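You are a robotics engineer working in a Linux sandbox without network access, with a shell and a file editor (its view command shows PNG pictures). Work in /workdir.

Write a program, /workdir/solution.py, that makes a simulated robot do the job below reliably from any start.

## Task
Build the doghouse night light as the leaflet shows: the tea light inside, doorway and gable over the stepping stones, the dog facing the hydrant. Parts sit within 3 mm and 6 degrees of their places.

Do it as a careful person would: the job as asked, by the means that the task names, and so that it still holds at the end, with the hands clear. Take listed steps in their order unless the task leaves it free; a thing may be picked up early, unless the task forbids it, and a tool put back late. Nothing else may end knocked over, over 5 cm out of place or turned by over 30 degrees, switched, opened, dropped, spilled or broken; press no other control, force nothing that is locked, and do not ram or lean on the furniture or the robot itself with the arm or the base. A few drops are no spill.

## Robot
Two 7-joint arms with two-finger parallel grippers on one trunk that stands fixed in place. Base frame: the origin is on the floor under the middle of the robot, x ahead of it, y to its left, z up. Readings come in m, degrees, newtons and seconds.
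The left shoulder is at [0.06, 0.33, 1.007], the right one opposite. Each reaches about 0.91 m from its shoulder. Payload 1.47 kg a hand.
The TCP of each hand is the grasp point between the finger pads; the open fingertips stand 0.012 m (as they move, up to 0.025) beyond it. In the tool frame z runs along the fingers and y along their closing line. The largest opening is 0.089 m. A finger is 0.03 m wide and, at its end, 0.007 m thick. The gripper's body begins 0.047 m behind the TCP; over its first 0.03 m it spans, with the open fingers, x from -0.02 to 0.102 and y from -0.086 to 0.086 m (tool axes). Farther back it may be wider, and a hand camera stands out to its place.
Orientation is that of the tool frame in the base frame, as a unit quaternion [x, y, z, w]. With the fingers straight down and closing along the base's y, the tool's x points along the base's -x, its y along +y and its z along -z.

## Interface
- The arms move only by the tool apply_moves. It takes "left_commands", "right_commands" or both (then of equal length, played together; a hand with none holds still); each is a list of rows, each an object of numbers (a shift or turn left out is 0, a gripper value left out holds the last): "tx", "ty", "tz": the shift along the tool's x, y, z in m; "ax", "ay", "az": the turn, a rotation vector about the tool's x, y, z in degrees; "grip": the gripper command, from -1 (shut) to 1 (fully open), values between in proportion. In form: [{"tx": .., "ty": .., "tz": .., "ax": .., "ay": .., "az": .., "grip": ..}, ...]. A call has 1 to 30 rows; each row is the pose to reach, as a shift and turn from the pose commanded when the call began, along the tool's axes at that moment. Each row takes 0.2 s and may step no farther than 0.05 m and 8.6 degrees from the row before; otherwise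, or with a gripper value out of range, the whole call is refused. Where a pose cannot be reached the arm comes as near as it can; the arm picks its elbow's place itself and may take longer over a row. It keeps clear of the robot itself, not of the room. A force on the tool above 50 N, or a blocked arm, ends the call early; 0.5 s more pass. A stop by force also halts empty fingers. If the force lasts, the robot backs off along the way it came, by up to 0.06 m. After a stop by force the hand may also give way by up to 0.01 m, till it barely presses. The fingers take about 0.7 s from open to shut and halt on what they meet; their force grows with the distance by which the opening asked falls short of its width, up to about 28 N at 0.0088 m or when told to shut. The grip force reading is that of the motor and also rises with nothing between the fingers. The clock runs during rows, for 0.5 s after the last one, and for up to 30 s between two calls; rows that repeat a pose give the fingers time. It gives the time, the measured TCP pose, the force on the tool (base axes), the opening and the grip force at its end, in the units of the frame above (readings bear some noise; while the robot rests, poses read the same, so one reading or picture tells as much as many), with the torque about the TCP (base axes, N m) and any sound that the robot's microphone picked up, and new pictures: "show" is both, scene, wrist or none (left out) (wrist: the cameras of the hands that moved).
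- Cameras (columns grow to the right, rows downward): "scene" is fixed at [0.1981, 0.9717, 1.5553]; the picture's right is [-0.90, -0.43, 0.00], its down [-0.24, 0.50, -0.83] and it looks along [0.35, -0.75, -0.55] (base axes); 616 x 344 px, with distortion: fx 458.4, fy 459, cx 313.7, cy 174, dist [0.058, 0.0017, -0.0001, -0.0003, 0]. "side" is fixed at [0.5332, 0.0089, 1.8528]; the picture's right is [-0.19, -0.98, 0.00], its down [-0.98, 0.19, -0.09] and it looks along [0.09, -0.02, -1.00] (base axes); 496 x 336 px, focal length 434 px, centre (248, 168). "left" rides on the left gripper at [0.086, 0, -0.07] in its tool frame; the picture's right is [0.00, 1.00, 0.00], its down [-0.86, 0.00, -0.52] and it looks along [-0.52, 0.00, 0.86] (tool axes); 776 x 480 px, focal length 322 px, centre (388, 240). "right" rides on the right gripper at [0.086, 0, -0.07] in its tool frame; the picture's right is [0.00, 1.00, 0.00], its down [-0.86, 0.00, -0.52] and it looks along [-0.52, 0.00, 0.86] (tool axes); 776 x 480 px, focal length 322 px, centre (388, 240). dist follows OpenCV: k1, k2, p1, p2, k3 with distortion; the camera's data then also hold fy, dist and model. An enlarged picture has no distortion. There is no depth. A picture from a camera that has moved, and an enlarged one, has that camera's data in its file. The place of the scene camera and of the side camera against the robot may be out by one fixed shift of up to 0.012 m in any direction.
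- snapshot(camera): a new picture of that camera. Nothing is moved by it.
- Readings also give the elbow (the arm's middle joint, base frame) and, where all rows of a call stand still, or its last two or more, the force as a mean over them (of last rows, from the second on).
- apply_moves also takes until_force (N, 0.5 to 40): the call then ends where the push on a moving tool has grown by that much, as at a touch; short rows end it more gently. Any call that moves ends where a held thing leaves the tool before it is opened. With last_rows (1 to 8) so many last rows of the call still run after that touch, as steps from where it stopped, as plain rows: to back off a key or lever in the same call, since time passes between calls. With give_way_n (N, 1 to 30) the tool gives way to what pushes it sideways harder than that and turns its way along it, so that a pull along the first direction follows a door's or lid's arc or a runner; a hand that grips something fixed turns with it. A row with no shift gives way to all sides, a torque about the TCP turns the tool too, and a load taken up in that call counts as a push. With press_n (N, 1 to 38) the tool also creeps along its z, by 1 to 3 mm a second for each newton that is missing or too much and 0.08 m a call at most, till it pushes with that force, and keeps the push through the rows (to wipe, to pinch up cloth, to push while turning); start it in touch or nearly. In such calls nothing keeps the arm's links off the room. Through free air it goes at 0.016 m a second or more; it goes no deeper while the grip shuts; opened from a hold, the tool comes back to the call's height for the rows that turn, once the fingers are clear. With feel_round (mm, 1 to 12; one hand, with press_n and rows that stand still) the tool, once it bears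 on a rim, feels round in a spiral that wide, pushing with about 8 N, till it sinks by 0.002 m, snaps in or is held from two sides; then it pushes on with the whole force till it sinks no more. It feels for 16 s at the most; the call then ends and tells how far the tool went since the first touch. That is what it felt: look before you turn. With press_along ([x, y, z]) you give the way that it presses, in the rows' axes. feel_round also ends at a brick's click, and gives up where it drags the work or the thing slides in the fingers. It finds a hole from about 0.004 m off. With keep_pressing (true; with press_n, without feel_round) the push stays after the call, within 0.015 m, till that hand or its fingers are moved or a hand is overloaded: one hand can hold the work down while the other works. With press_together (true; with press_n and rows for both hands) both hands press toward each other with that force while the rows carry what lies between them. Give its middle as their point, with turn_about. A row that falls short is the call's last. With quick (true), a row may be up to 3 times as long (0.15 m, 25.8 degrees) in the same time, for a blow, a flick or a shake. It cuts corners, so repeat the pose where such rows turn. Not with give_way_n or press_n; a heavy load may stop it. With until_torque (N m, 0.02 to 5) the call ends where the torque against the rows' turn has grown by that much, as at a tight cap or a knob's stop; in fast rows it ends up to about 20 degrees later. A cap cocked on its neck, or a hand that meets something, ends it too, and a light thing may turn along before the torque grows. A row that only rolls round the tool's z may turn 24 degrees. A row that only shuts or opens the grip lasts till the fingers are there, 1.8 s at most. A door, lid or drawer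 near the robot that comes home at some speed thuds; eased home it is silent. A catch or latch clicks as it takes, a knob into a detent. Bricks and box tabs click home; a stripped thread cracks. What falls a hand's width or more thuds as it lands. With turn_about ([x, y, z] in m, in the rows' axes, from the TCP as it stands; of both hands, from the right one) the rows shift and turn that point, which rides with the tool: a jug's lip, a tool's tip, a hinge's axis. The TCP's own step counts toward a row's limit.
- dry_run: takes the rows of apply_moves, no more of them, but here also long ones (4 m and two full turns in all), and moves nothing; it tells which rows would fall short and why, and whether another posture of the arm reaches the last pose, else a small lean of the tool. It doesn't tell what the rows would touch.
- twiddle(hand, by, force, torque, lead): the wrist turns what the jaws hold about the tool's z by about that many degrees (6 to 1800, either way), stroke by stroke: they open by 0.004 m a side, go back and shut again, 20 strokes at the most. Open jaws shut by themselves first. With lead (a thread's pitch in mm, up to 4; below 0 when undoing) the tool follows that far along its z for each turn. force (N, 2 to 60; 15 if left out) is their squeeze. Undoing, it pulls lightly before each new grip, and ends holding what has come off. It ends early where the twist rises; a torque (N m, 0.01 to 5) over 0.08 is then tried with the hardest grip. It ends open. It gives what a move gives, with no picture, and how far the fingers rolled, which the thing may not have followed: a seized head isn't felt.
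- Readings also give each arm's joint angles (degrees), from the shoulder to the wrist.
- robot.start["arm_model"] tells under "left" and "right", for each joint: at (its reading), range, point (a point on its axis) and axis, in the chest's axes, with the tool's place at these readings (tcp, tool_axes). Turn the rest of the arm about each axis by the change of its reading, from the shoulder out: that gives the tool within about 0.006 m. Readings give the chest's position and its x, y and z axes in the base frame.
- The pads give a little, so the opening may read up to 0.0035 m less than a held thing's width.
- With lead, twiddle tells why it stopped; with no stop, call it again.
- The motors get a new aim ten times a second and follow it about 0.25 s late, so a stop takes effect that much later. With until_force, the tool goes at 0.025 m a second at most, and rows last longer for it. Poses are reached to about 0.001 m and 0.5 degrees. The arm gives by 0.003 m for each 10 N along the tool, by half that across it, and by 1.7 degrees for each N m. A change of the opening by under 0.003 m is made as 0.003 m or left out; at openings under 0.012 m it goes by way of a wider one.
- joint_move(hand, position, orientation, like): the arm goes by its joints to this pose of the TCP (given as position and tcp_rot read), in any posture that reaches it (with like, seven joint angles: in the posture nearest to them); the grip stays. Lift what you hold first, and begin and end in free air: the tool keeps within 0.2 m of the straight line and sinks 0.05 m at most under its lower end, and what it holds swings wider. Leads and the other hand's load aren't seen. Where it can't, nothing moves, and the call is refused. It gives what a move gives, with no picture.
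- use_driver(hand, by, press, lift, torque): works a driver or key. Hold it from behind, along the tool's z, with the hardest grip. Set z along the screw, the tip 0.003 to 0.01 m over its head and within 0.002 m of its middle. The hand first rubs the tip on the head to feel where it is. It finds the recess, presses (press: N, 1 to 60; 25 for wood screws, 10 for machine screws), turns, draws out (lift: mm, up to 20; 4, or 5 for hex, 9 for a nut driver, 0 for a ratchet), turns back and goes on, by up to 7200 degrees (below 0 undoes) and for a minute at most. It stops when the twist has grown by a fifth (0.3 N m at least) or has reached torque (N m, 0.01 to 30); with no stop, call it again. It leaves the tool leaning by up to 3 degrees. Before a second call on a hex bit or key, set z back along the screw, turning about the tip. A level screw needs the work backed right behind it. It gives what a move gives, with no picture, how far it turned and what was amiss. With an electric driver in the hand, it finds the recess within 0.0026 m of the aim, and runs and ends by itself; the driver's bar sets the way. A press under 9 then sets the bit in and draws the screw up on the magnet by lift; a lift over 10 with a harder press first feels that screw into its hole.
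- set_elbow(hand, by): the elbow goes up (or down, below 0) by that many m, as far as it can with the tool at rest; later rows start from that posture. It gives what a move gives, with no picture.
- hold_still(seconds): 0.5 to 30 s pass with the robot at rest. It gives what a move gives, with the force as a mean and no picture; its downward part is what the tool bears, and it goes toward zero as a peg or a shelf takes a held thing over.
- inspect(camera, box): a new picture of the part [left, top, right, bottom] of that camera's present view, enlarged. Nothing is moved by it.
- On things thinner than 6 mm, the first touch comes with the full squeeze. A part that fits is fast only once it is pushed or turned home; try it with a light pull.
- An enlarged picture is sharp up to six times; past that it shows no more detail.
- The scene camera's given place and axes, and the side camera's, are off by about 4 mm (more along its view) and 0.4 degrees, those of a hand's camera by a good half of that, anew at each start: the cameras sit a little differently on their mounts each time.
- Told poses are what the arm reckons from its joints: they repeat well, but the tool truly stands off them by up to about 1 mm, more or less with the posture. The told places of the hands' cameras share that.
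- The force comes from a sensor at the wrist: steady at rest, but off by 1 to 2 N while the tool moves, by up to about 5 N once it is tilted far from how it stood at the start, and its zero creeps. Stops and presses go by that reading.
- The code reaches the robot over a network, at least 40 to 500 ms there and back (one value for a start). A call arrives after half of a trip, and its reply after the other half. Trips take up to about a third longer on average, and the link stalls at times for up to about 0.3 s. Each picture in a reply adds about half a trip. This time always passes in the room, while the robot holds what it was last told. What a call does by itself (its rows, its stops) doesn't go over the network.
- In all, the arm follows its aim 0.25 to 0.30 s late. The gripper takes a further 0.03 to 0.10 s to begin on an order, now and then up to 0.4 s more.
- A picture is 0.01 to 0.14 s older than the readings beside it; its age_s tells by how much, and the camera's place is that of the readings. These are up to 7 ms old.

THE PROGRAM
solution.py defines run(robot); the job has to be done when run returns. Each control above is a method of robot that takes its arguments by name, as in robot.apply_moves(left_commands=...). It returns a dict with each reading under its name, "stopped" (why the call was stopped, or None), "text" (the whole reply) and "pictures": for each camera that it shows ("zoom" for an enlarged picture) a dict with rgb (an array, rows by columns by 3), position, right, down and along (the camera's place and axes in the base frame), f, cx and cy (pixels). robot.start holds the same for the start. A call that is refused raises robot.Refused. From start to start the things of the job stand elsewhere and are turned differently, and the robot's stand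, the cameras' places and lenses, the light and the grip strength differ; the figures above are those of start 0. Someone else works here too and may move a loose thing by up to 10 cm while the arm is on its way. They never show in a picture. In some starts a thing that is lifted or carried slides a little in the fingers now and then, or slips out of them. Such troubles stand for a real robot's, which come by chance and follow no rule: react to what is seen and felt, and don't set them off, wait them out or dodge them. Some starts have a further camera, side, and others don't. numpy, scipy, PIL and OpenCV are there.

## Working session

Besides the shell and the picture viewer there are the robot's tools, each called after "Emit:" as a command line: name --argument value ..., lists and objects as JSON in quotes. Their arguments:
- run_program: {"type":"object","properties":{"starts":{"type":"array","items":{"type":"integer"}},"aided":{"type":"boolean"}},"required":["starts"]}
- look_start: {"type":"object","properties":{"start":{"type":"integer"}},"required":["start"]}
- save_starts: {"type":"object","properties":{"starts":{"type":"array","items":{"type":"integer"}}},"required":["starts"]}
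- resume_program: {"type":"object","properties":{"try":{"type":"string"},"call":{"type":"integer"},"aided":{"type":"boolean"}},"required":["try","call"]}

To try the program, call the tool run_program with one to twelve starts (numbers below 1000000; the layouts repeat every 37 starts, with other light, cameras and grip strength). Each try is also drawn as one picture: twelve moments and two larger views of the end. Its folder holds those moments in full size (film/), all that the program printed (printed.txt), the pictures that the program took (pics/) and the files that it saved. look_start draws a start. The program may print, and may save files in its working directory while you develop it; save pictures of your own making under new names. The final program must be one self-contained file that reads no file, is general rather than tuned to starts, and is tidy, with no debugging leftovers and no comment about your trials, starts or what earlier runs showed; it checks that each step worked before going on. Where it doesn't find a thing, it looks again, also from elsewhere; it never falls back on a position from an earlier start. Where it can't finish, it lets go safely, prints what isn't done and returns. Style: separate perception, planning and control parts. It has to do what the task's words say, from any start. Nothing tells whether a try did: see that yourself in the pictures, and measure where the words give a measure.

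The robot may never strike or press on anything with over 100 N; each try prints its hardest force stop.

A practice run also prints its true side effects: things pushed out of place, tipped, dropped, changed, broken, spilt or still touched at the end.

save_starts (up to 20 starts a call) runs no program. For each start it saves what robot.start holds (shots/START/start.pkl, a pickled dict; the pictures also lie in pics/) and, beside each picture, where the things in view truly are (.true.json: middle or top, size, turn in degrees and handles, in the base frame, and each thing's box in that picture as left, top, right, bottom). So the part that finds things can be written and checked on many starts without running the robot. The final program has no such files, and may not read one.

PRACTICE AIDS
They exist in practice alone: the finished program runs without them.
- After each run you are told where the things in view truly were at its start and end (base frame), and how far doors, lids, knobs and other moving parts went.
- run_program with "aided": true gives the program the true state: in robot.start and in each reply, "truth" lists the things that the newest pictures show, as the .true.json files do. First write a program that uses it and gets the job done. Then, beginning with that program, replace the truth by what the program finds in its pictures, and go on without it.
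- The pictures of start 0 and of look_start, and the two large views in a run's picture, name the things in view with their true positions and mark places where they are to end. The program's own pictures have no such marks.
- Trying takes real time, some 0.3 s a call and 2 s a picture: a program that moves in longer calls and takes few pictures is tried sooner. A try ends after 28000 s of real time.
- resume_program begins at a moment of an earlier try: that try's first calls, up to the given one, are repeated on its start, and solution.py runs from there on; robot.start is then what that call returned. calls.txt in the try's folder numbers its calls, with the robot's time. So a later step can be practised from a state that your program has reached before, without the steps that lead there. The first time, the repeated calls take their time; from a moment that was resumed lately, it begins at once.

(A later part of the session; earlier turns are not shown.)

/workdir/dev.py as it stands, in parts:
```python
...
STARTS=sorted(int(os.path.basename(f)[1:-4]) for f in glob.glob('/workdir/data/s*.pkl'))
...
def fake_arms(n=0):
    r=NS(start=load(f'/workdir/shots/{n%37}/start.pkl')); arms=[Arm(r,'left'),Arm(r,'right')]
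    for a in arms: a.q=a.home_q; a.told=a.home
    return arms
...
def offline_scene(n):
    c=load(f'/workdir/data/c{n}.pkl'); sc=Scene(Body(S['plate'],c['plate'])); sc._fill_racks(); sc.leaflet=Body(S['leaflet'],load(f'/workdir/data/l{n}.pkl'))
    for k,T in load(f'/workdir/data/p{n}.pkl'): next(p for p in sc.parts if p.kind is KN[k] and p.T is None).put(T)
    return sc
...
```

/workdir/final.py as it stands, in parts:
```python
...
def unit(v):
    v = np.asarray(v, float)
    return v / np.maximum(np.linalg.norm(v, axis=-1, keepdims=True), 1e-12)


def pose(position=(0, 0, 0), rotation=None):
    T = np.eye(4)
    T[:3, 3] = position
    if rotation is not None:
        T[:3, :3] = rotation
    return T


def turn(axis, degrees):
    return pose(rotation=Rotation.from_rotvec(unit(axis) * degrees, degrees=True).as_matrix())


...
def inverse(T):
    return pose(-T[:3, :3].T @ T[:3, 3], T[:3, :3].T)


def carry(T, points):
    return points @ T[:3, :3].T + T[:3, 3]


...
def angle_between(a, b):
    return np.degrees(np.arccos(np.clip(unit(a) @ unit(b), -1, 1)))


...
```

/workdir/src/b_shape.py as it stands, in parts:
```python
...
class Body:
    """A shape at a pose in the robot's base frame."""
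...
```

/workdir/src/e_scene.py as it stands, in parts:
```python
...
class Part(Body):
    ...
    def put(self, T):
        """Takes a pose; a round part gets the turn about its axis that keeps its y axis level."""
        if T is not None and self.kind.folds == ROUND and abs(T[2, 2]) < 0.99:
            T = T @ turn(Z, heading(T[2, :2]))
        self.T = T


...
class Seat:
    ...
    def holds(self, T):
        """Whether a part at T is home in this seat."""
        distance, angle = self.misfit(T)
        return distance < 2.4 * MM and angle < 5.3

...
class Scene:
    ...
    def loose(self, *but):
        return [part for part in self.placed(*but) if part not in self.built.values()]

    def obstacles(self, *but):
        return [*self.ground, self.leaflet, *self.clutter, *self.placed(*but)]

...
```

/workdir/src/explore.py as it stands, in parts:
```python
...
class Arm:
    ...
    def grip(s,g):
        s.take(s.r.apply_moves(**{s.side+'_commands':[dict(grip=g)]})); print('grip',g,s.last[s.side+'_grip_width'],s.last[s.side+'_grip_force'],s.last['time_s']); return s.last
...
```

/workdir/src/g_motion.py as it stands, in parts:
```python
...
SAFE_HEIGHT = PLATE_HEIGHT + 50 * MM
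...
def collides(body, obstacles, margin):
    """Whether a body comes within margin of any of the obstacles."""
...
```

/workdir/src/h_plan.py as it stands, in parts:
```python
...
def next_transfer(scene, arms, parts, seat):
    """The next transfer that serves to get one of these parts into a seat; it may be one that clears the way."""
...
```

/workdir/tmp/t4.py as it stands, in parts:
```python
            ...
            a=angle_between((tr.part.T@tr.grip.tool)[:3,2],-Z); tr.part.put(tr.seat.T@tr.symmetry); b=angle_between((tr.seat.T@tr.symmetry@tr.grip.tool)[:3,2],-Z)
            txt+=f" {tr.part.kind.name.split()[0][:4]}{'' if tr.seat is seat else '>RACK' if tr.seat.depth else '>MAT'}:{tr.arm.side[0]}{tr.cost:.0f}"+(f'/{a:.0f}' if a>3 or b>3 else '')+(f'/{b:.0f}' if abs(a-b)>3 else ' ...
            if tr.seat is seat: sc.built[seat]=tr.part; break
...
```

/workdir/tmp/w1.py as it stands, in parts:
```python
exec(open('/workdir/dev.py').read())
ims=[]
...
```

```bash
cd /workdir && cat > tmp/drop.py <<'E'
exec(open('/workdir/dev.py').read())
import mujoco,sys
def settle(sc,part,T,vel,spin):
    assets=[];geoms=[]
    def mesh(pts):
        assets.append(f'<mesh name="m{len(assets)}" vertex="{" ".join(f"{v:.6f}" for v in pts.ravel())}"/>'); return f'<geom type="mesh" mesh="m{len(assets)-1}"/>'
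    for o in sc.obstacles(part):
        for c in o.shape.piece_corners: geoms.append(mesh(carry(o.T,c)))
    q=Rotation.from_matrix(T[:3,:3]).as_quat()[[3,0,1,2]]
    body=''.join(mesh(c) for c in part.shape.piece_corners)
    xml=f'<mujoco><option timestep="0.001" cone="elliptic"/><default><geom density="600" friction="0.6 0.005 0.0005" condim="6" solref="0.004 0.7"/></default><asset>{"".join(assets)}</asset><worldbody>{"".join(geoms)}<body pos="{T[0,3]} {T[1,3]} {T[2,3]}" quat="{" ".join(map(str,q))}"><freejoint/>{body}</body></worldbody></mujoco>'
    m=mujoco.MjModel.from_xml_string(xml); d=mujoco.MjData(m); d.qvel[:3]=vel; d.qvel[3:]=spin
    mujoco.mj_step(m,d,2000)
    return pose(d.qpos[:3].copy(),Rotation.from_quat(d.qpos[[4,5,6,3]]).as_matrix())
def case(seed):
    rng=np.random.default_rng(seed); n=STARTS[seed%len(STARTS)]; sc=offline_scene(n); step=int(rng.integers(19))
    for seat in sc.seats[:step]:
        p=next((p for p in sc.loose() if p.kind is seat.kind)); p.T=seat.T; sc.built[seat]=p
    seat=sc.seats[step]; part=next(p for p in sc.loose() if p.kind is seat.kind)
    u=np.clip(rng.uniform(-0.1,1.3),0.03,1); a,b=part.T[:3,3],seat.T[:3,3]; T=seat.T.copy(); T[:3,3]=a+u*(b-a)+np.r_[rng.normal(size=2)*(0.003+0.06*u*(1-u)),0]
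    T=T@turn(Z,rng.uniform(-90,90)*(1-u))@turn(rng.normal(size=3),rng.uniform(0,8)); T[2,3]=max(b[2]+seat.depth+0.02,SAFE_HEIGHT-part.shape.low[2] if u<.9 else 0)
    while collides(Body(part.shape,T),sc.obstacles(part),0.01): T[2,3]+=0.01
    part.put(settle(sc,part,T,np.r_[unit((b-a)[:2])*0.8*u*(1-u)+rng.normal(size=2)*.02,0],rng.normal(size=3)*1.5))
    return n,sc,seat,part,u
def solve(n,sc,seat,part):
    arms=fake_arms(n); txt=''
    for k in range(6):
        if seat.holds(part.T): return True,txt
        t=time.time(); tr=next_transfer(sc,arms,[part],seat); t=time.time()-t
        if tr is None: return False,txt+f' NONE({t:.0f}s)'
        a=angle_between((tr.part.T@tr.grip.tool)[:3,2],-Z); tr.part.put(tr.seat.T@tr.symmetry); b=angle_between((tr.seat.T@tr.symmetry@tr.grip.tool)[:3,2],-Z)
        txt+=f" {'' if tr.part is part else '['+tr.part.kind.name+']'}{'seat' if tr.seat is seat else 'RACK' if tr.seat.depth else 'MAT'}:{tr.arm.side[0]}{tr.cost:.0f}w{tr.grip.width*1e3:.0f}/{a:.0f}/{b:.0f}"+(f'({t:.0f}s)' if t>4 else '')
    return False,txt+' LOOP'
if __name__=='__main__':
  for seed in (range(int(sys.argv[1]),int(sys.argv[2])) if sys.argv[1]!='l' else map(int,sys.argv[2:])):
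    n,sc,seat,part,u=case(seed); loc=np.round(carry(inverse(sc.tray.T),part.middle)*1e3).astype(int).tolist()
    head=f'{seed} s{n} {sc.seats.index(seat)} {part.kind.name} u{u:.1f} at {loc} up {np.round(part.T[2,:3],1).tolist()}'
    ok,txt=solve(n,sc,seat,part) if loc[2]>-60 else (False,' FELL'); print('ok ' if ok else 'BAD',head,txt,flush=True)
E
export OMP_NUM_THREADS=1 OPENBLAS_NUM_THREADS=1; (timeout 550 python3 tmp/drop.py 0 60 > tmp/d0.txt 2>&1 &  timeout 550 python3 tmp/drop.py 60 120 > tmp/d1.txt 2>&1; wait); cat tmp/d0.txt tmp/d1.txt | cut -c1-190
```

```text
ok  0 s0 16 tree u0.3 at [115, -328, 12] up [1.0, 0.0, -0.0]  seat:r12w34/30/60
ok  1 s1 8 doorway wall u1.0 at [-12, -2, 68] up [0.0, 1.0, -0.0]  MAT:r14w65/15/15 RACK:r21w65/30/60 seat:l3w5/0/0
ok  2 s2 15 bone sign u0.3 at [-34, 164, -14] up [0.0, 1.0, 0.0]  seat:l21w55/30/60
ok  3 s5 15 bone sign u0.2 at [-35, 204, -14] up [-0.0, 1.0, -0.0]  MAT:r11w22/0/0 seat:l16w55/45/45
BAD 4 s9 13 picket fence u0.6 at [-3, -22, 17] up [-0.0, 0.0, 1.0]  NONE(2s)
ok  5 s15 12 picket fence u1.0 at [-39, -77, 58] up [0.7, -0.1, 0.7]  seat:r5w5/28/15
ok  6 s16 8 doorway wall u0.4 at [-138, 68, -10] up [-0.2, -1.0, -0.2]  RACK:r21w65/44/60 seat:l3w5/0/0
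ok  7 s19 17 dog u1.0 at [-114, -71, -4] up [0.1, 0.9, -0.4]  RACK:r34w60/57/60 seat:l4w14/15/15
ok  8 s25 13 picket fence u1.0 at [-4, -110, 53] up [-0.0, 0.0, 1.0]  seat:r3w5/0/0
ok  9 s28 8 doorway wall u0.3 at [-28, 153, -8] up [-0.2, 1.0, -0.1]  MAT:r12w65/13/0 RACK:r21w65/30/60 seat:l3w5/0/0
ok  10 s30 14 roof u0.2 at [-16, -200, 15] up [0.1, -0.0, 1.0]  seat:l4w16/8/0
ok  11 s31 2 house post u0.6 at [62, -33, 8] up [-0.4, -0.8, -0.4]  MAT:r13w18/27/45(7s) seat:l10w18/30/60
ok  12 s0 11 picket fence u1.0 at [39, -77, 58] up [0.7, -0.0, 0.7]  seat:r5w5/30/15
ok  13 s1 17 dog u1.0 at [-71, -61, 25] up [-0.0, 0.0, 1.0]  seat:l4w14/15/15
ok  14 s2 2 house post u0.4 at [-16, -149, 5] up [0.2, -0.8, 0.5]  seat:r6w18/29/30
ok  15 s5 17 dog u1.0 at [-110, -62, -3] up [0.1, 0.9, -0.5]  RACK:r33w60/60/60 seat:l4w14/15/15
ok  16 s9 10 fence post u0.5 at [11, -216, -11] up [-1.0, 0.0, 0.0]  RACK:r13w18/15/75 seat:r3w18/0/0
ok  17 s15 14 roof u0.1 at [-20, -239, 10] up [0.0, 0.0, 1.0]  seat:r3w16/0/0
ok  18 s16 16 tree u0.9 at [45, -229, -3] up [1.0, 0.0, -0.0]  RACK:r20w34/33/75 seat:r5w34/15/15
ok  19 s19 11 picket fence u1.0 at [35, -76, 50] up [0.4, -0.0, 0.9]  seat:r4w5/12/15
ok  20 s25 16 tree u0.5 at [24, -191, -3] up [1.0, -0.0, -0.0]  seat:r11w34/30/60
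ok  21 s28 5 window wall u0.7 at [-8, 70, 22] up [-0.5, -0.7, 0.5]  seat:r12w5/57/0
ok  22 s30 14 roof u0.2 at [-29, -198, 10] up [-0.0, 0.0, 1.0]  seat:l3w16/0/0
ok  23 s31 0 tea light u0.8 at [-4, -111, 19] up [-0.0, 0.0, 1.0]  seat:l5w38/0/0
ok  24 s0 7 window wall u0.5 at [144, 119, -19] up [0.2, -1.0, 0.1]  MAT:l23w65/34/45 RACK:l27w65/30/60 seat:l4w5/0/0
ok  25 s1 9 fence post u0.0 at [-30, -396, -11] up [-1.0, -0.0, 0.0]  seat:r11w18/45/45
ok  26 s2 16 tree u0.2 at [56, -207, -3] up [1.0, -0.0, -0.0]  RACK:r20w34/33/75(5s) seat:r5w34/15/15
ok  27 s5 0 tea light u0.3 at [-56, -269, -1] up [0.0, 0.0, 1.0]  seat:r5w38/0/0
ok  28 s9 12 picket fence u1.0 at [-60, -68, 26] up [0.7, -0.7, -0.3]  seat:r25w5/75/45
ok  29 s15 17 dog u0.6 at [44, 129, -13] up [0.0, 1.0, -0.0]  MAT:r16w46/30/30 RACK:r19w60/45/45 seat:l5w14/0/0
ok  30 s16 2 house post u0.5 at [24, -43, 9] up [-1.0, 0.0, 0.0]  seat:l18w18/30/60
ok  31 s19 10 fence post u0.0 at [48, -250, -11] up [1.0, -0.0, 0.0]  MAT:r3w18/0/0(4s) seat:r12w18/30/60
ok  32 s25 16 tree u0.7 at [66, -151, 1] up [1.0, 0.0, -0.3]  MAT:r17w34/3/15(6s) seat:r11w34/30/60
ok  33 s28 16 tree u0.7 at [72, -106, 1] up [1.0, 0.0, -0.3]  MAT:r19w34/30/41(8s) seat:l11w34/30/60
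ok  34 s30 1 house post u1.0 at [42, 42, 40] up [-0.0, 0.0, 1.0]  seat:l3w18/0/0
ok  35 s31 1 house post u0.5 at [112, 19, -11] up [1.0, -0.0, -0.0]  MAT:l6w18/30/30(5s) seat:r10w18/45/45
ok  36 s0 7 window wall u0.5 at [61, 101, -2] up [-0.1, 0.9, 0.4]  [doorway wall]RACK:l3w5/0/0(10s) MAT:l27w65/56/30(4s) RACK:l29w65/60/30 seat:l4w5/0/0
ok  37 s1 3 house post u0.8 at [66, -87, 13] up [-1.0, 0.0, 0.2]  MAT:r7w18/25/15(4s) seat:r9w18/45/45
ok  38 s2 4 house post u0.2 at [92, -235, 4] up [0.0, 1.0, -0.0]  MAT:r4w18/0/0 seat:r10w18/45/45
ok  39 s5 18 hydrant u0.7 at [-92, -208, -10] up [0.0, -1.0, 0.0]  seat:r20w20/45/45
ok  40 s9 10 fence post u0.9 at [-79, -183, -11] up [-1.0, -0.0, 0.0]  seat:r16w18/45/45
ok  41 s15 12 picket fence u1.0 at [-38, -72, 55] up [0.8, 0.2, 0.6]  seat:r6w5/40/15
ok  42 s16 1 house post u0.5 at [65, -26, 20] up [0.2, -0.0, 1.0]  seat:l4w18/12/0
ok  43 s19 9 fence post u0.0 at [-110, -270, -11] up [-0.0, -1.0, 0.0]  seat:r8w18/45/45
ok  44 s25 12 picket fence u0.3 at [-31, 243, -9] up [0.2, -1.0, -0.2]  MAT:l12w65/15/0 RACK:r30w65/60/30 seat:l3w5/0/0
ok  45 s28 17 dog u0.6 at [77, -80, -5] up [0.1, -0.9, -0.4]  MAT:l16w60/7/30 seat:r23w60/60/30
ok  46 s30 9 fence post u0.0 at [-101, -431, -11] up [1.0, 0.0, 0.0]  seat:r12w18/45/45
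ok  47 s31 1 house post u1.0 at [25, 22, 40] up [0.0, 0.0, 1.0]  seat:l3w18/0/0
ok  48 s0 2 house post u0.7 at [-45, 14, 9] up [-0.0, 1.0, 0.0]  seat:l11w18/30/60
ok  49 s1 0 tea light u0.7 at [-29, -128, 19] up [-0.0, 0.0, 1.0]  seat:l5w38/0/0
ok  50 s2 14 roof u1.0 at [-1, 2, 94] up [-0.1, 0.0, 1.0]  seat:l3w16/5/0
ok  51 s5 7 window wall u0.3 at [75, 197, -4] up [0.1, 0.9, 0.3]  RACK:l20w65/14/60 seat:l4w5/0/0
ok  52 s9 18 hydrant u0.7 at [-37, -160, -10] up [-0.0, 1.0, 0.0]  RACK:l11w20/45/45 seat:r9w20/15/15
ok  53 s15 14 roof u0.9 at [3, -26, 95] up [-0.0, -0.0, 1.0]  seat:r3w16/3/0
ok  54 s16 5 window wall u0.6 at [46, 90, -3] up [-0.4, -0.9, -0.0]  MAT:l21w65/3/30(5s) RACK:l26w65/45/45 seat:l3w5/0/0
ok  55 s19 18 hydrant u1.0 at [-93, -182, -11] up [0.7, -0.7, 0.0]  MAT:r17w48/13/30(5s) seat:r13w20/45/45
ok  56 s25 6 window wall u0.0 at [64, 280, -6] up [0.2, -1.0, -0.1]  RACK:l22w65/27/60 seat:l4w5/0/0
ok  57 s28 1 house post u0.6 at [89, 26, -11] up [-0.0, -1.0, 0.0]  seat:l11w18/30/60
ok  58 s30 9 fence post u1.0 at [28, -115, 25] up [0.0, 0.0, 1.0]  seat:l3w18/0/0
ok  59 s31 14 roof u1.0 at [-1, 2, 94] up [0.0, -0.1, 1.0]  seat:l3w16/5/0
ok  60 s0 3 house post u0.0 at [146, -255, -13] up [0.0, 1.0, -0.2]  [fence post]RACK:r5w18/15/15(14s) MAT:r6w18/16/30(4s) seat:r8w18/45/45
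ok  61 s1 8 doorway wall u1.0 at [-2, 2, 68] up [-0.7, 0.2, -0.7]  MAT:l34w65/68/45(4s) RACK:r21w65/30/60 seat:l3w5/0/0
ok  62 s2 8 doorway wall u0.9 at [-102, 43, -1] up [-0.1, -0.9, -0.5]  RACK:r24w65/57/60 seat:l3w5/0/0
ok  63 s5 8 doorway wall u1.0 at [-10, -6, 68] up [-0.0, 1.0, -0.0]  RACK:r19w65/30/60 seat:l3w5/0/0
ok  64 s9 9 fence post u0.6 at [-23, -168, -11] up [1.0, 0.0, -0.0]  seat:r15w18/30/60
ok  65 s15 3 house post u0.6 at [63, -179, -11] up [-0.0, 1.0, -0.0]  seat:r12w18/30/60
ok  66 s16 17 dog u0.9 at [-58, -64, 23] up [-0.5, -0.5, 0.7]  MAT:l30w37/70/15 seat:r22w60/45/45
ok  67 s19 14 roof u0.1 at [-66, -481, 10] up [0.4, 0.0, 0.9]  seat:r5w16/21/0
ok  68 s25 9 fence post u1.0 at [123, -86, -11] up [-0.0, 1.0, 0.0]  MAT:l4w18/15/15(6s) seat:r11w18/30/60
ok  69 s28 1 house post u0.6 at [114, 6, -11] up [-0.0, -1.0, 0.0]  MAT:r5w18/15/15(4s) seat:r9w18/45/45
ok  70 s30 12 picket fence u0.9 at [-6, -58, 32] up [0.8, 0.5, -0.3]  MAT:l18w34/61/0(8s) RACK:l26w65/60/30 seat:l3w5/0/0
ok  71 s31 18 hydrant u0.6 at [-4, -158, -10] up [-1.0, -0.2, 0.0]  MAT:r19w48/9/0(6s) seat:l22w20/75/15
ok  72 s0 18 hydrant u0.0 at [47, -271, -10] up [-0.7, -0.7, -0.0]  seat:l21w21/47/45
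ok  73 s1 15 bone sign u0.3 at [-68, 233, -1] up [-0.5, -0.9, -0.1]  seat:l23w55/54/45
ok  74 s2 3 house post u0.6 at [70, -62, -11] up [0.0, -1.0, -0.0]  MAT:l13w80/0/0(5s) seat:r10w18/45/45
ok  75 s5 12 picket fence u0.1 at [-3, 258, -2] up [0.0, -1.0, -0.0]  RACK:r15w65/45/45 seat:l3w5/0/0
ok  76 s9 10 fence post u1.0 at [-40, -109, 25] up [0.0, 0.0, 1.0]  seat:r3w18/0/0
ok  77 s15 1 house post u0.7 at [87, -86, -11] up [-0.0, 1.0, 0.0]  seat:r11w18/45/45
ok  78 s16 13 picket fence u1.0 at [10, -150, -4] up [0.2, 0.8, -0.6]  MAT:r15w65/21/15(4s) RACK:r25w65/60/30 seat:l4w5/0/0
ok  79 s19 2 house post u0.0 at [141, -218, -10] up [-0.0, -1.0, -0.3]  MAT:r6w18/12/30(6s) seat:r10w18/45/45
ok  80 s25 17 dog u0.0 at [-32, 442, -24] up [0.0, -1.0, -0.0]  seat:l28w60/30/60
ok  81 s28 1 house post u0.2 at [59, -169, -11] up [1.0, 0.0, -0.0]  RACK:r12w18/30/60(4s) seat:r4w18/15/15
ok  82 s30 13 picket fence u1.0 at [8, -91, 23] up [0.6, -0.8, -0.2]  [roof]MAT:r3w16/1/0(5s) MAT:l19w34/12/30(8s) RACK:r27w65/60/30 seat:l3w5/0/0
ok  83 s31 14 roof u0.0 at [-93, -233, 10] up [0.0, 0.0, 1.0]  seat:l4w16/0/0
ok  84 s0 12 picket fence u1.0 at [-29, -83, 3] up [0.0, 1.0, 0.0]  MAT:r9w65/0/0 RACK:r24w65/60/30 seat:l3w5/0/0
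ok  85 s1 13 picket fence u0.6 at [-127, -54, -17] up [0.0, -1.0, -0.0]  MAT:r10w34/0/0 RACK:r25w65/60/30 seat:l4w5/0/0
ok  86 s2 18 hydrant u0.1 at [-42, -401, -10] up [-1.0, -0.2, 0.0]  seat:r29w20/31/60
ok  87 s5 11 picket fence u1.0 at [37, -76, 57] up [0.7, 0.0, 0.7]  seat:r5w5/30/15
ok  88 s9 9 fence post u0.9 at [18, -94, 9] up [0.0, -1.0, 0.0]  seat:r14w18/15/75
ok  89 s15 16 tree u1.0 at [2, -72, 41] up [0.3, 0.0, 1.0]  seat:r6w34/17/30
BAD 90 s16 12 picket fence u0.9 at [-14, 4, 26] up [-0.3, 0.7, 0.7]  NONE(1s)
ok  91 s19 13 picket fence u1.0 at [-7, -110, 42] up [-0.4, -0.0, 0.9]  seat:r4w5/10/15
ok  92 s25 8 doorway wall u0.0 at [-11, 83, -2] up [0.2, 0.9, 0.3]  MAT:l10w65/21/0 RACK:r22w65/30/60 seat:l3w5/0/0
ok  93 s28 18 hydrant u0.7 at [-145, -111, -11] up [0.7, -0.7, 0.0]  MAT:l17w48/13/30(5s) seat:r14w20/45/45
ok  94 s30 0 tea light u1.0 at [-6, 0, 19] up [-0.0, -0.0, 1.0]  seat:l4w38/0/0
ok  95 s31 8 doorway wall u1.0 at [-146, -9, -17] up [0.0, 1.0, 0.0]  RACK:r23w65/15/75 seat:l3w5/0/0
ok  96 s0 15 bone sign u0.9 at [15, 76, 3] up [-0.6, 0.8, -0.2]  MAT:l23w22/67/30 seat:r17w55/45/45
ok  97 s1 2 house post u0.5 at [-18, -57, 9] up [1.0, -0.0, 0.0]  seat:l10w18/30/60
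ok  98 s2 6 window wall u1.0 at [-16, 4, 25] up [0.7, 0.7, -0.0]  MAT:r34w65/77/30(8s) RACK:r21w65/45/45 seat:l4w5/0/0
ok  99 s5 18 hydrant u0.7 at [-52, -217, -10] up [-0.7, 0.7, -0.0]  RACK:r20w21/47/45 seat:r9w20/15/15
ok  100 s9 14 roof u0.7 at [-7, -64, 87] up [0.5, -0.2, 0.9]  seat:r6w16/31/0
ok  101 s15 5 window wall u0.4 at [137, 64, -18] up [0.0, 1.0, -0.3]  MAT:l21w65/28/45 RACK:l23w65/45/45 seat:l4w5/15/15
ok  102 s16 8 doorway wall u0.7 at [-19, 1, 76] up [0.6, -0.3, 0.7]  seat:l6w5/30/15
ok  103 s19 10 fence post u0.2 at [-2, -190, -11] up [0.0, -1.0, 0.0]  seat:r10w18/30/60
ok  104 s25 13 picket fence u0.9 at [-12, -81, 32] up [-0.6, 0.0, 0.8]  seat:l4w5/19/15
ok  105 s28 5 window wall u1.0 at [0, -19, 33] up [0.4, -0.7, -0.5]  RACK:r12w65/28/45 seat:l3w5/0/0
ok  106 s30 10 fence post u0.0 at [186, -288, -22] up [-1.0, -0.0, 0.0]  MAT:r5w18/15/15 seat:r11w18/45/45
ok  107 s31 2 house post u0.6 at [-26, -63, 9] up [-0.0, 1.0, 0.0]  seat:l9w18/45/45
ok  108 s0 0 tea light u0.8 at [34, -103, 19] up [0.0, -0.0, 1.0]  seat:r5w38/0/0
ok  109 s1 10 fence post u1.0 at [-39, -114, 25] up [-0.0, 0.0, 1.0]  seat:r3w18/0/0
ok  110 s2 11 picket fence u0.6 at [68, 12, -6] up [-0.1, 0.8, -0.6]  [dog]RACK:l4w14/1/0(9s) MAT:l19w65/9/30(5s) RACK:r24w65/60/30 seat:l3w5/0/0
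ok  111 s5 9 fence post u0.1 at [-54, -286, -8] up [-1.0, 0.0, 0.3]  [roof]MAT:r3w16/1/0 seat:l7w18/42/30
ok  112 s9 3 house post u1.0 at [42, -12, 9] up [-0.0, -1.0, 0.0]  RACK:l15w18/30/60(5s) seat:r4w18/0/0
ok  113 s15 5 window wall u0.1 at [115, 32, -17] up [-0.0, 1.0, 0.0]  MAT:r19w65/30/30 RACK:r23w65/45/45 seat:l4w5/15/15
ok  114 s16 3 house post u0.1 at [25, -253, -11] up [1.0, 0.0, 0.0]  seat:l10w18/30/60
BAD 115 s19 11 picket fence u0.7 at [-10, -5, 39] up [0.7, -0.7, -0.1]  NONE(2s)
ok  116 s25 4 house post u1.0 at [-14, -45, 21] up [-0.9, 0.3, 0.4]  seat:r10w18/27/45
ok  117 s28 2 house post u0.1 at [56, -235, -11] up [-0.0, 1.0, -0.0]  MAT:r4w18/0/0(7s) seat:r10w18/45/45
ok  118 s30 7 window wall u1.0 at [-70, 20, 32] up [1.0, 0.3, -0.0]  seat:r13w5/47/45
ok  119 s31 8 doorway wall u0.9 at [-85, 16, 3] up [0.0, -1.0, -0.0]  RACK:r25w65/30/60 seat:l3w5/0/0
```

```bash
cd /workdir && grep -h "sweep" runs/014_start*/log.txt | awk '{print $9}' | sort -n | awk '{a[NR]=$1} END{print NR, a[int(NR*.25)], a[int(NR*.5)], a[int(NR*.75)], a[int(NR*.9)], a[NR]}'; sed -n '/^\[680/,/^\[716/p' runs/014_start25/log.txt | sed 's/cams.*//;s/the force on the tool.*//' | cut -c1-170; sed -n '/^\[45[0-9]/,/^\[480/p' runs/014_start4/log.txt | sed 's/cams.*//;s/the force on the tool.*//' | cut -c1-170
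```

```text
435 17 28 39 51 152
[450 1118s]   seated True arm said (-0.28 -0.01 0.06 | 0.01 0.14 -0.16) seen (0.15 -0.18 0.27 | -0.04 -0.32 -0.70) credit 0.54
[450 1118s] TAKE dog left at [-40, 216, 4] w14 lean 14/15 cost 3.2 -> seat [-75, -60, 0]
[452 1127s]   review [('dog', '(0.41 -0.21 0.77 | 0.39 1.22 0.14) 0.83')] cam (0.72 -0.16 0.34 | -0.08 -0.05 0.01)
[455 1133s]    cmd left 1 {} open 14.1 gf 28.0 F [-0.4  0.6  0.6] None
[457 1141s]    sweep right off 2.1mm 0.3deg dq 23 [  3. -31. -19. 137. -13.  58.  10.]
[457 1141s]    park right
[458 1146s]    aim None 2.3s
[459 1146s]   held True d (1.34 0.87 0.46 | -0.17 -0.60 0.14) credit 0.44 
[461 1155s]    cmd left 13 {'until_force': 5.0} False F [-0.3  0.5  0.7] stopped in row 8 (left hand): 
[462 1156s]    aim None 2.3s
[463 1156s]   held True d (0.11 -0.16 -0.01 | -0.36 -0.03 -0.05) credit 0.44 
[465 1164s]    cmd left 13 {'until_force': 6.0} False F [0.  0.3 0.6] stopped in row 8 (left hand): 
[466 1166s]    aim None 2.6s
[467 1166s]   held True d (-0.23 0.17 0.24 | 0.12 0.13 -0.02) credit 0.44 
[469 1176s]    cmd left 13 {'until_force': 7.0} False F [-0.9 -2.1  1.1] stopped in row 13 (left hand): 
[470 1177s]    cmd left 5 {'until_force': 13.0} False F [-5.5 -0.4 10.4] None
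[471 1180s]    aim None 2.5s
[472 1180s]   held True d (1.00 0.22 1.43 | 0.57 1.48 -0.09) credit 0.52 
[472 1180s] TROUBLE no room for the fingers with this hold
[472 1180s] RECOVER
[472 1180s] TROUBLE the left arm finds no way
[472 1180s] TROUBLE the left arm finds no way
[473 1186s]    cmd left 16 {'until_force': 3} False F [-0.5  0.5  0.2] stopped in row 6 (left hand): 
[474 1188s]    cmd left 1 {} open 23.9 gf 0.0 F [0.  0.5 0.3] None
[478 1201s]    sweep left off 2.5mm 0.6deg dq 13 [ -7. -29. -11. 137.  -7.  57.   5.]
[478 1201s]    park left
[481 1208s] study dog 2 [-75, -63, 12] tilt 0 moved 9.5 2deg credit 0.73
[481 1208s] TAKE hydrant right at [188, -404, -7] w21 lean 15/15 cost 10.0 -> seat [-75, -120, 0]
[482 1212s]    cmd right 1 {} open 34.4 gf 0.1 F [0.2 0.2 0.1] None
[484 1217s]   review [('hydrant', '(-0.51 -0.25 -0.11 | 0.09 0.10 -0.39) 0.84')] cam (-0.33 0.23 1.03 | -0.06 0.06 -0.01)
[487 1224s]    cmd right 1 {} open 18.1 gf 28.0 F [-0.2  0.1  0.6] None
[489 1231s]    sweep right off 2.1mm 0.4deg dq 8 [ 33.  27.  -9. 101.   3.  67.  -7.]
[490 1238s]    sweep left off 2.6mm 0.3deg dq 39 [ 44.  29.  38. 118. -83.  86.  55.]
[492 1238s]   held True d (0.05 0.74 -0.48 | 1.03 0.86 -0.69) credit 0.76 
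[495 1242s]   held True d (-0.13 0.35 0.02 | 0.15 0.25 -0.66) credit 0.81 
[497 1247s]    cmd right 13 {'until_force': 5.0} False F [-0.4 -0.2  1.4] stopped in row 9 (right hand): 
[499 1254s]    sweep left off 0.5mm 0.2deg dq 39 [ 39.  26.  38. 118. -84.  71.  97.]
[501 1254s]   held True d (-0.21 -0.16 0.01 | -0.36 0.23 -0.46) credit 0.79 
[503 1261s]    cmd right 13 {'until_force': 6.0} False F [-0.8  0.   1.3] stopped in row 13 (right hand): 
[504 1262s]    cmd right 1 {} open 28.3 gf 0.0 F [-0.3 -0.2  1. ] None
[507 1265s]   seated True arm said (0.02 0.38 0.44 | 0.07 -0.39 0.24) seen (-0.10 0.13 0.24 | -0.17 0.19 -0.08) credit 0.78
[508 1271s]    sweep right off 0.9mm 0.5deg dq 27 [  7. -32. -22. 136. -15.  59.  13.]
[508 1271s]    park right
[509 1277s]    park left
```

```bash
cd /workdir && awk -F'[][ ]' '$2>=640 && $2<=730' runs/014_start25/log.txt | sed 's/cams.*//;s/the force on the tool.*//' | cut -c1-170; grep -h sweep runs/014_start*/log.txt | awk '$9>60' | cut -c1-120
```

```text
[640 1474s]    cmd right 1 {} open 48.4 gf 0.1 F [ 0.1 -0.5 -1.2] None
[643 1477s]   seated True arm said (0.47 1.01 -0.72 | 0.27 -0.21 -0.30) seen (-0.76 -0.73 -1.54 | -0.86 2.23 -1.38) credit 0.56
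[643 1477s] TAKE dog left at [-57, 462, -24] w60 lean 30/30 cost 18.4 -> mat [-34, -214, -13]
[644 1481s]    cmd left 1 {} open 73.6 gf 0.1 F [-0.3 -0.4 -0.5] None
[646 1491s]    sweep left off 0.4mm 0.3deg dq 43 [-14.  62. -42.  58.  45. 102.  13.]
[647 1491s]   review [('dog', '(2.16 -1.33 2.77 | -1.30 0.93 -1.10) 0.79')] cam (-0.59 2.80 1.25 | -0.07 -0.02 0.03)
[650 1498s]    cmd left 1 {} open 58.8 gf 27.3 F [-0.9 -0.6 -0.5] None
[652 1505s]    sweep right off 2.2mm 0.5deg dq 2 [-22. -29.   1. 138.   1.  56.  -1.]
[652 1505s]    park right
[653 1511s]    cmd left 30 {} False F [-0.7  0.1 -0.5] stopped in row 20 (left hand): the held thing left the tool; the commanded pose is now the measured one
[653 1511s]    sweep left off 534.4mm 126.8deg dq 63 [ 43. -15. -38. 120. -21.  62. -19.]
[654 1513s] TROUBLE the left arm was stopped on its way: stopped in row 20 (left hand): the held thing left the tool; the commanded pose is now the measured one
[654 1513s] RECOVER
[657 1523s]    sweep left off 1.0mm 0.4deg dq 47 [ 19. -15. -42. 123.   3.  67.  96.]
[659 1528s]    sweep left off 2.7mm 0.6deg dq 13 [ 52.  31. -14.  87. -34.  96.  96.]
[660 1528s] search 2s [('dog', ([-114, 269, -5], 78, np.float64(0.5)))]
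[663 1540s]    sweep left off 1.3mm 0.2deg dq 26 [  6. -31. -22. 137. -15.  59.  12.]
[663 1540s]    park left
[665 1549s]    sweep right off 1.6mm 0.2deg dq 31 [ 51.  50.  30.  73. -78.  52. -88.]
[666 1549s] study dog 2 [-114, 269, -5] tilt 77 moved 0.1 1deg credit 0.71
[666 1549s] TAKE dog left at [-114, 269, -5] w60 lean 49/30 cost 20.9 -> rack [-85, 245, -5]
[667 1552s]    cmd left 1 {} open 73.9 gf 0.0 F [-0.4 -0.6 -0.3] None
[669 1561s]    sweep right off 3.4mm 0.5deg dq 5 [-15. -30.  -4. 137.  -3.  57.   2.]
[669 1561s]    park right
[671 1565s]   review [('dog', '(1.08 0.48 1.91 | 1.01 0.78 -0.12) 0.84')] cam (0.12 4.23 0.90 | 0.07 -0.01 -0.03)
[674 1572s]    cmd left 1 {} open 58.8 gf 27.5 F [-2.8  0.4  3.1] None
[679 1586s]   held True d (-1.26 0.30 0.56 | 1.49 -0.17 0.05) credit 0.78 
[681 1592s]    cmd left 13 {'until_force': 5.0} False F [-1.3 -0.3  0.2] stopped in row 13 (left hand): 
[682 1592s]    cmd left 1 {} open 73.6 gf 0.1 F [-0.8 -0.3 -0.7] None
[685 1595s]   seated True arm said (0.64 -0.52 0.56 | -0.28 -0.08 -0.18) seen (0.74 -0.28 -0.53 | -0.24 -0.07 0.27) credit 0.79
[685 1595s] TAKE dog left at [-85, 249, 7] w14 lean 15/15 cost 4.3 -> seat [-75, -60, 0]
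[686 1598s]    cmd left 1 {} open 28.0 gf 0.1 F [-0.8 -0.6  0. ] None
[687 1601s]    sweep left off 110.5mm 45.2deg dq 129 [  40.   89. -105.  108.  -90.  -82.  176.]
[688 1604s] TROUBLE the left arm was stopped on its way: the arm fell short
[688 1604s] RECOVER
[688 1604s] TAKE dog left at [-85, 249, 7] w14 lean 0/0 cost 5.1 -> seat [-75, -60, 0]
[690 1611s]   review [('dog', '(1.69 0.33 -0.84 | 0.52 0.07 0.45) 0.60')] cam (0.41 -0.09 0.17 | 0.07 0.02 -0.08)
[693 1617s]    cmd left 1 {} open 14.0 gf 27.8 F [-0.1 -0.6 -0.1] None
[695 1626s]    park right
[697 1635s]    sweep left off 0.9mm 0.2deg dq 28 [  7.  27.  28. 107. -17.  50. -46.]
[698 1643s]    sweep right off 2.6mm 0.5deg dq 50 [ 17. -24.  47. 153. -76.  37.  -8.]
[700 1643s]   held True d (4.09 -0.73 1.65 | 0.66 -0.78 -0.40) credit 0.66 
[703 1646s]   held True d (0.36 -0.42 0.16 | -0.58 -0.15 -0.02) credit 0.65 
[705 1651s]    cmd left 13 {'until_force': 5.0} False F [-0.3 -0.3  0.2] stopped in row 11 (left hand): 
[706 1653s]    cmd left 7 {'until_force': 11.0} False F [-0.2 -0.3 -0.1] stopped in row 6 (left hand): 
[708 1660s]    sweep right off 0.5mm 0.3deg dq 50 [ 38.  36.  48. 115. -92.  93.  62.]
[710 1660s]   held True d (0.57 0.20 -5.18 | 0.38 1.22 0.40) credit 0.59 
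[710 1660s] TROUBLE no room for the fingers with this hold
[710 1660s] RECOVER
[712 1671s]    sweep left off 1.7mm 0.2deg dq 2 [ -5.   8.   2. 131.  -1.  41.  88.]
[713 1673s]    sweep right off 160.8mm 168.3deg dq 128 [ 34.  28.  53. 114. -88.  93.  56.]
[714 1674s] TROUBLE the right arm was stopped on its way: the arm fell short
[717 1685s]    sweep right off 0.9mm 0.2deg dq 46 [  28.   36.   45.  115. -122.   59.   42.]
[719 1685s]   held True d (-0.19 -0.06 0.89 | 0.01 0.30 -0.17) credit 0.54 
[721 1692s]    cmd left 13 {'until_force': 5.0} False F [-0.4 -0.9 -0.3] stopped in row 13 (left hand): 
[722 1693s]    cmd left 1 {} open 28.0 gf 0.1 F [-0.5 -1.  -0.7] None
[725 1696s]   seated True arm said (0.21 0.20 0.67 | -0.15 -0.54 -0.33) seen (1.36 -0.04 -0.32 | -0.47 -0.43 0.08) credit 0.76
[725 1696s] TAKE dog left at [-85, 241, 7] w14 lean 30/30 cost 4.1 -> seat [-75, -60, 0]
[727 1704s]    park right
[729 1708s]   review [('dog', '(0.38 0.04 0.77 | 0.06 -0.86 -0.00) 0.64')] cam (-1.66 2.71 0.90 | -0.12 0.08 -0.01)
[131 369s]    sweep left off 1.5mm 0.1deg dq 109 [-51. -28. 101. 133. -52.  31.  28.]
[242 641s]    sweep left off 0.6mm 0.3deg dq 104 [-39. -36.  95. 139. -68.  16.  85.]
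[259 679s]    sweep left off 0.5mm 0.1deg dq 131 [-68. -51. 117. 113. -46.  34.  78.]
[362 941s]    sweep left off 2.0mm 0.4deg dq 74 [-20. -64.  59. 148.  11.  43.  18.]
[202 498s]    sweep left off 0.7mm 0.2deg dq 61 [ 66.  41. -60.  87.  37.  74.  91.]
[385 936s]    sweep right off 0.5mm 0.1deg dq 137 [ 104.   43. -137.  135.   35.   67.  -29.]
[393 960s]    sweep right off 0.5mm 0.3deg dq 114 [ 108.  -43. -108.  134.   33.   47.  -36.]
[311 750s]    sweep left off 2.6mm 0.4deg dq 69 [ -19.  -15.   67.  149. -103.   27.  100.]
[521 1216s]    sweep left off 1.3mm 0.4deg dq 89 [ 51.  51. -10.  78. 106.  27.  65.]
[653 1511s]    sweep left off 534.4mm 126.8deg dq 63 [ 43. -15. -38. 120. -21.  62. -19.]
[687 1601s]    sweep left off 110.5mm 45.2deg dq 129 [  40.   89. -105.  108.  -90.  -82.  176.]
[713 1673s]    sweep right off 160.8mm 168.3deg dq 128 [ 34.  28.  53. 114. -88.  93.  56.]
[103 293s]    sweep left off 2.3mm 0.3deg dq 61 [ -4. -16.  58. 149. -69.  40.  39.]
[117 319s]    sweep left off 0.6mm 0.2deg dq 63 [-28. -26.  64. 146. -15.   7. -35.]
[380 946s]    sweep right off 241.2mm 107.8deg dq 134 [  28.   17.  -19.  104.    7.   60. -102.]
[389 943s]    sweep right off 0.6mm 0.4deg dq 102 [ 93. -34. -93. 132.  27.  53. -24.]
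[400 970s]    sweep right off 0.3mm 0.3deg dq 152 [ 176.  -72. -108.   53.  -65.   86.  -79.]
[407 987s]    sweep right off 0.9mm 0.3deg dq 121 [ 150.  -46. -109.  109.  -50.   63.  -29.]
[420 1022s]    sweep right off 1.3mm 0.2deg dq 61 [ 41. -46. -45. 135. -39.  70.  33.]
```

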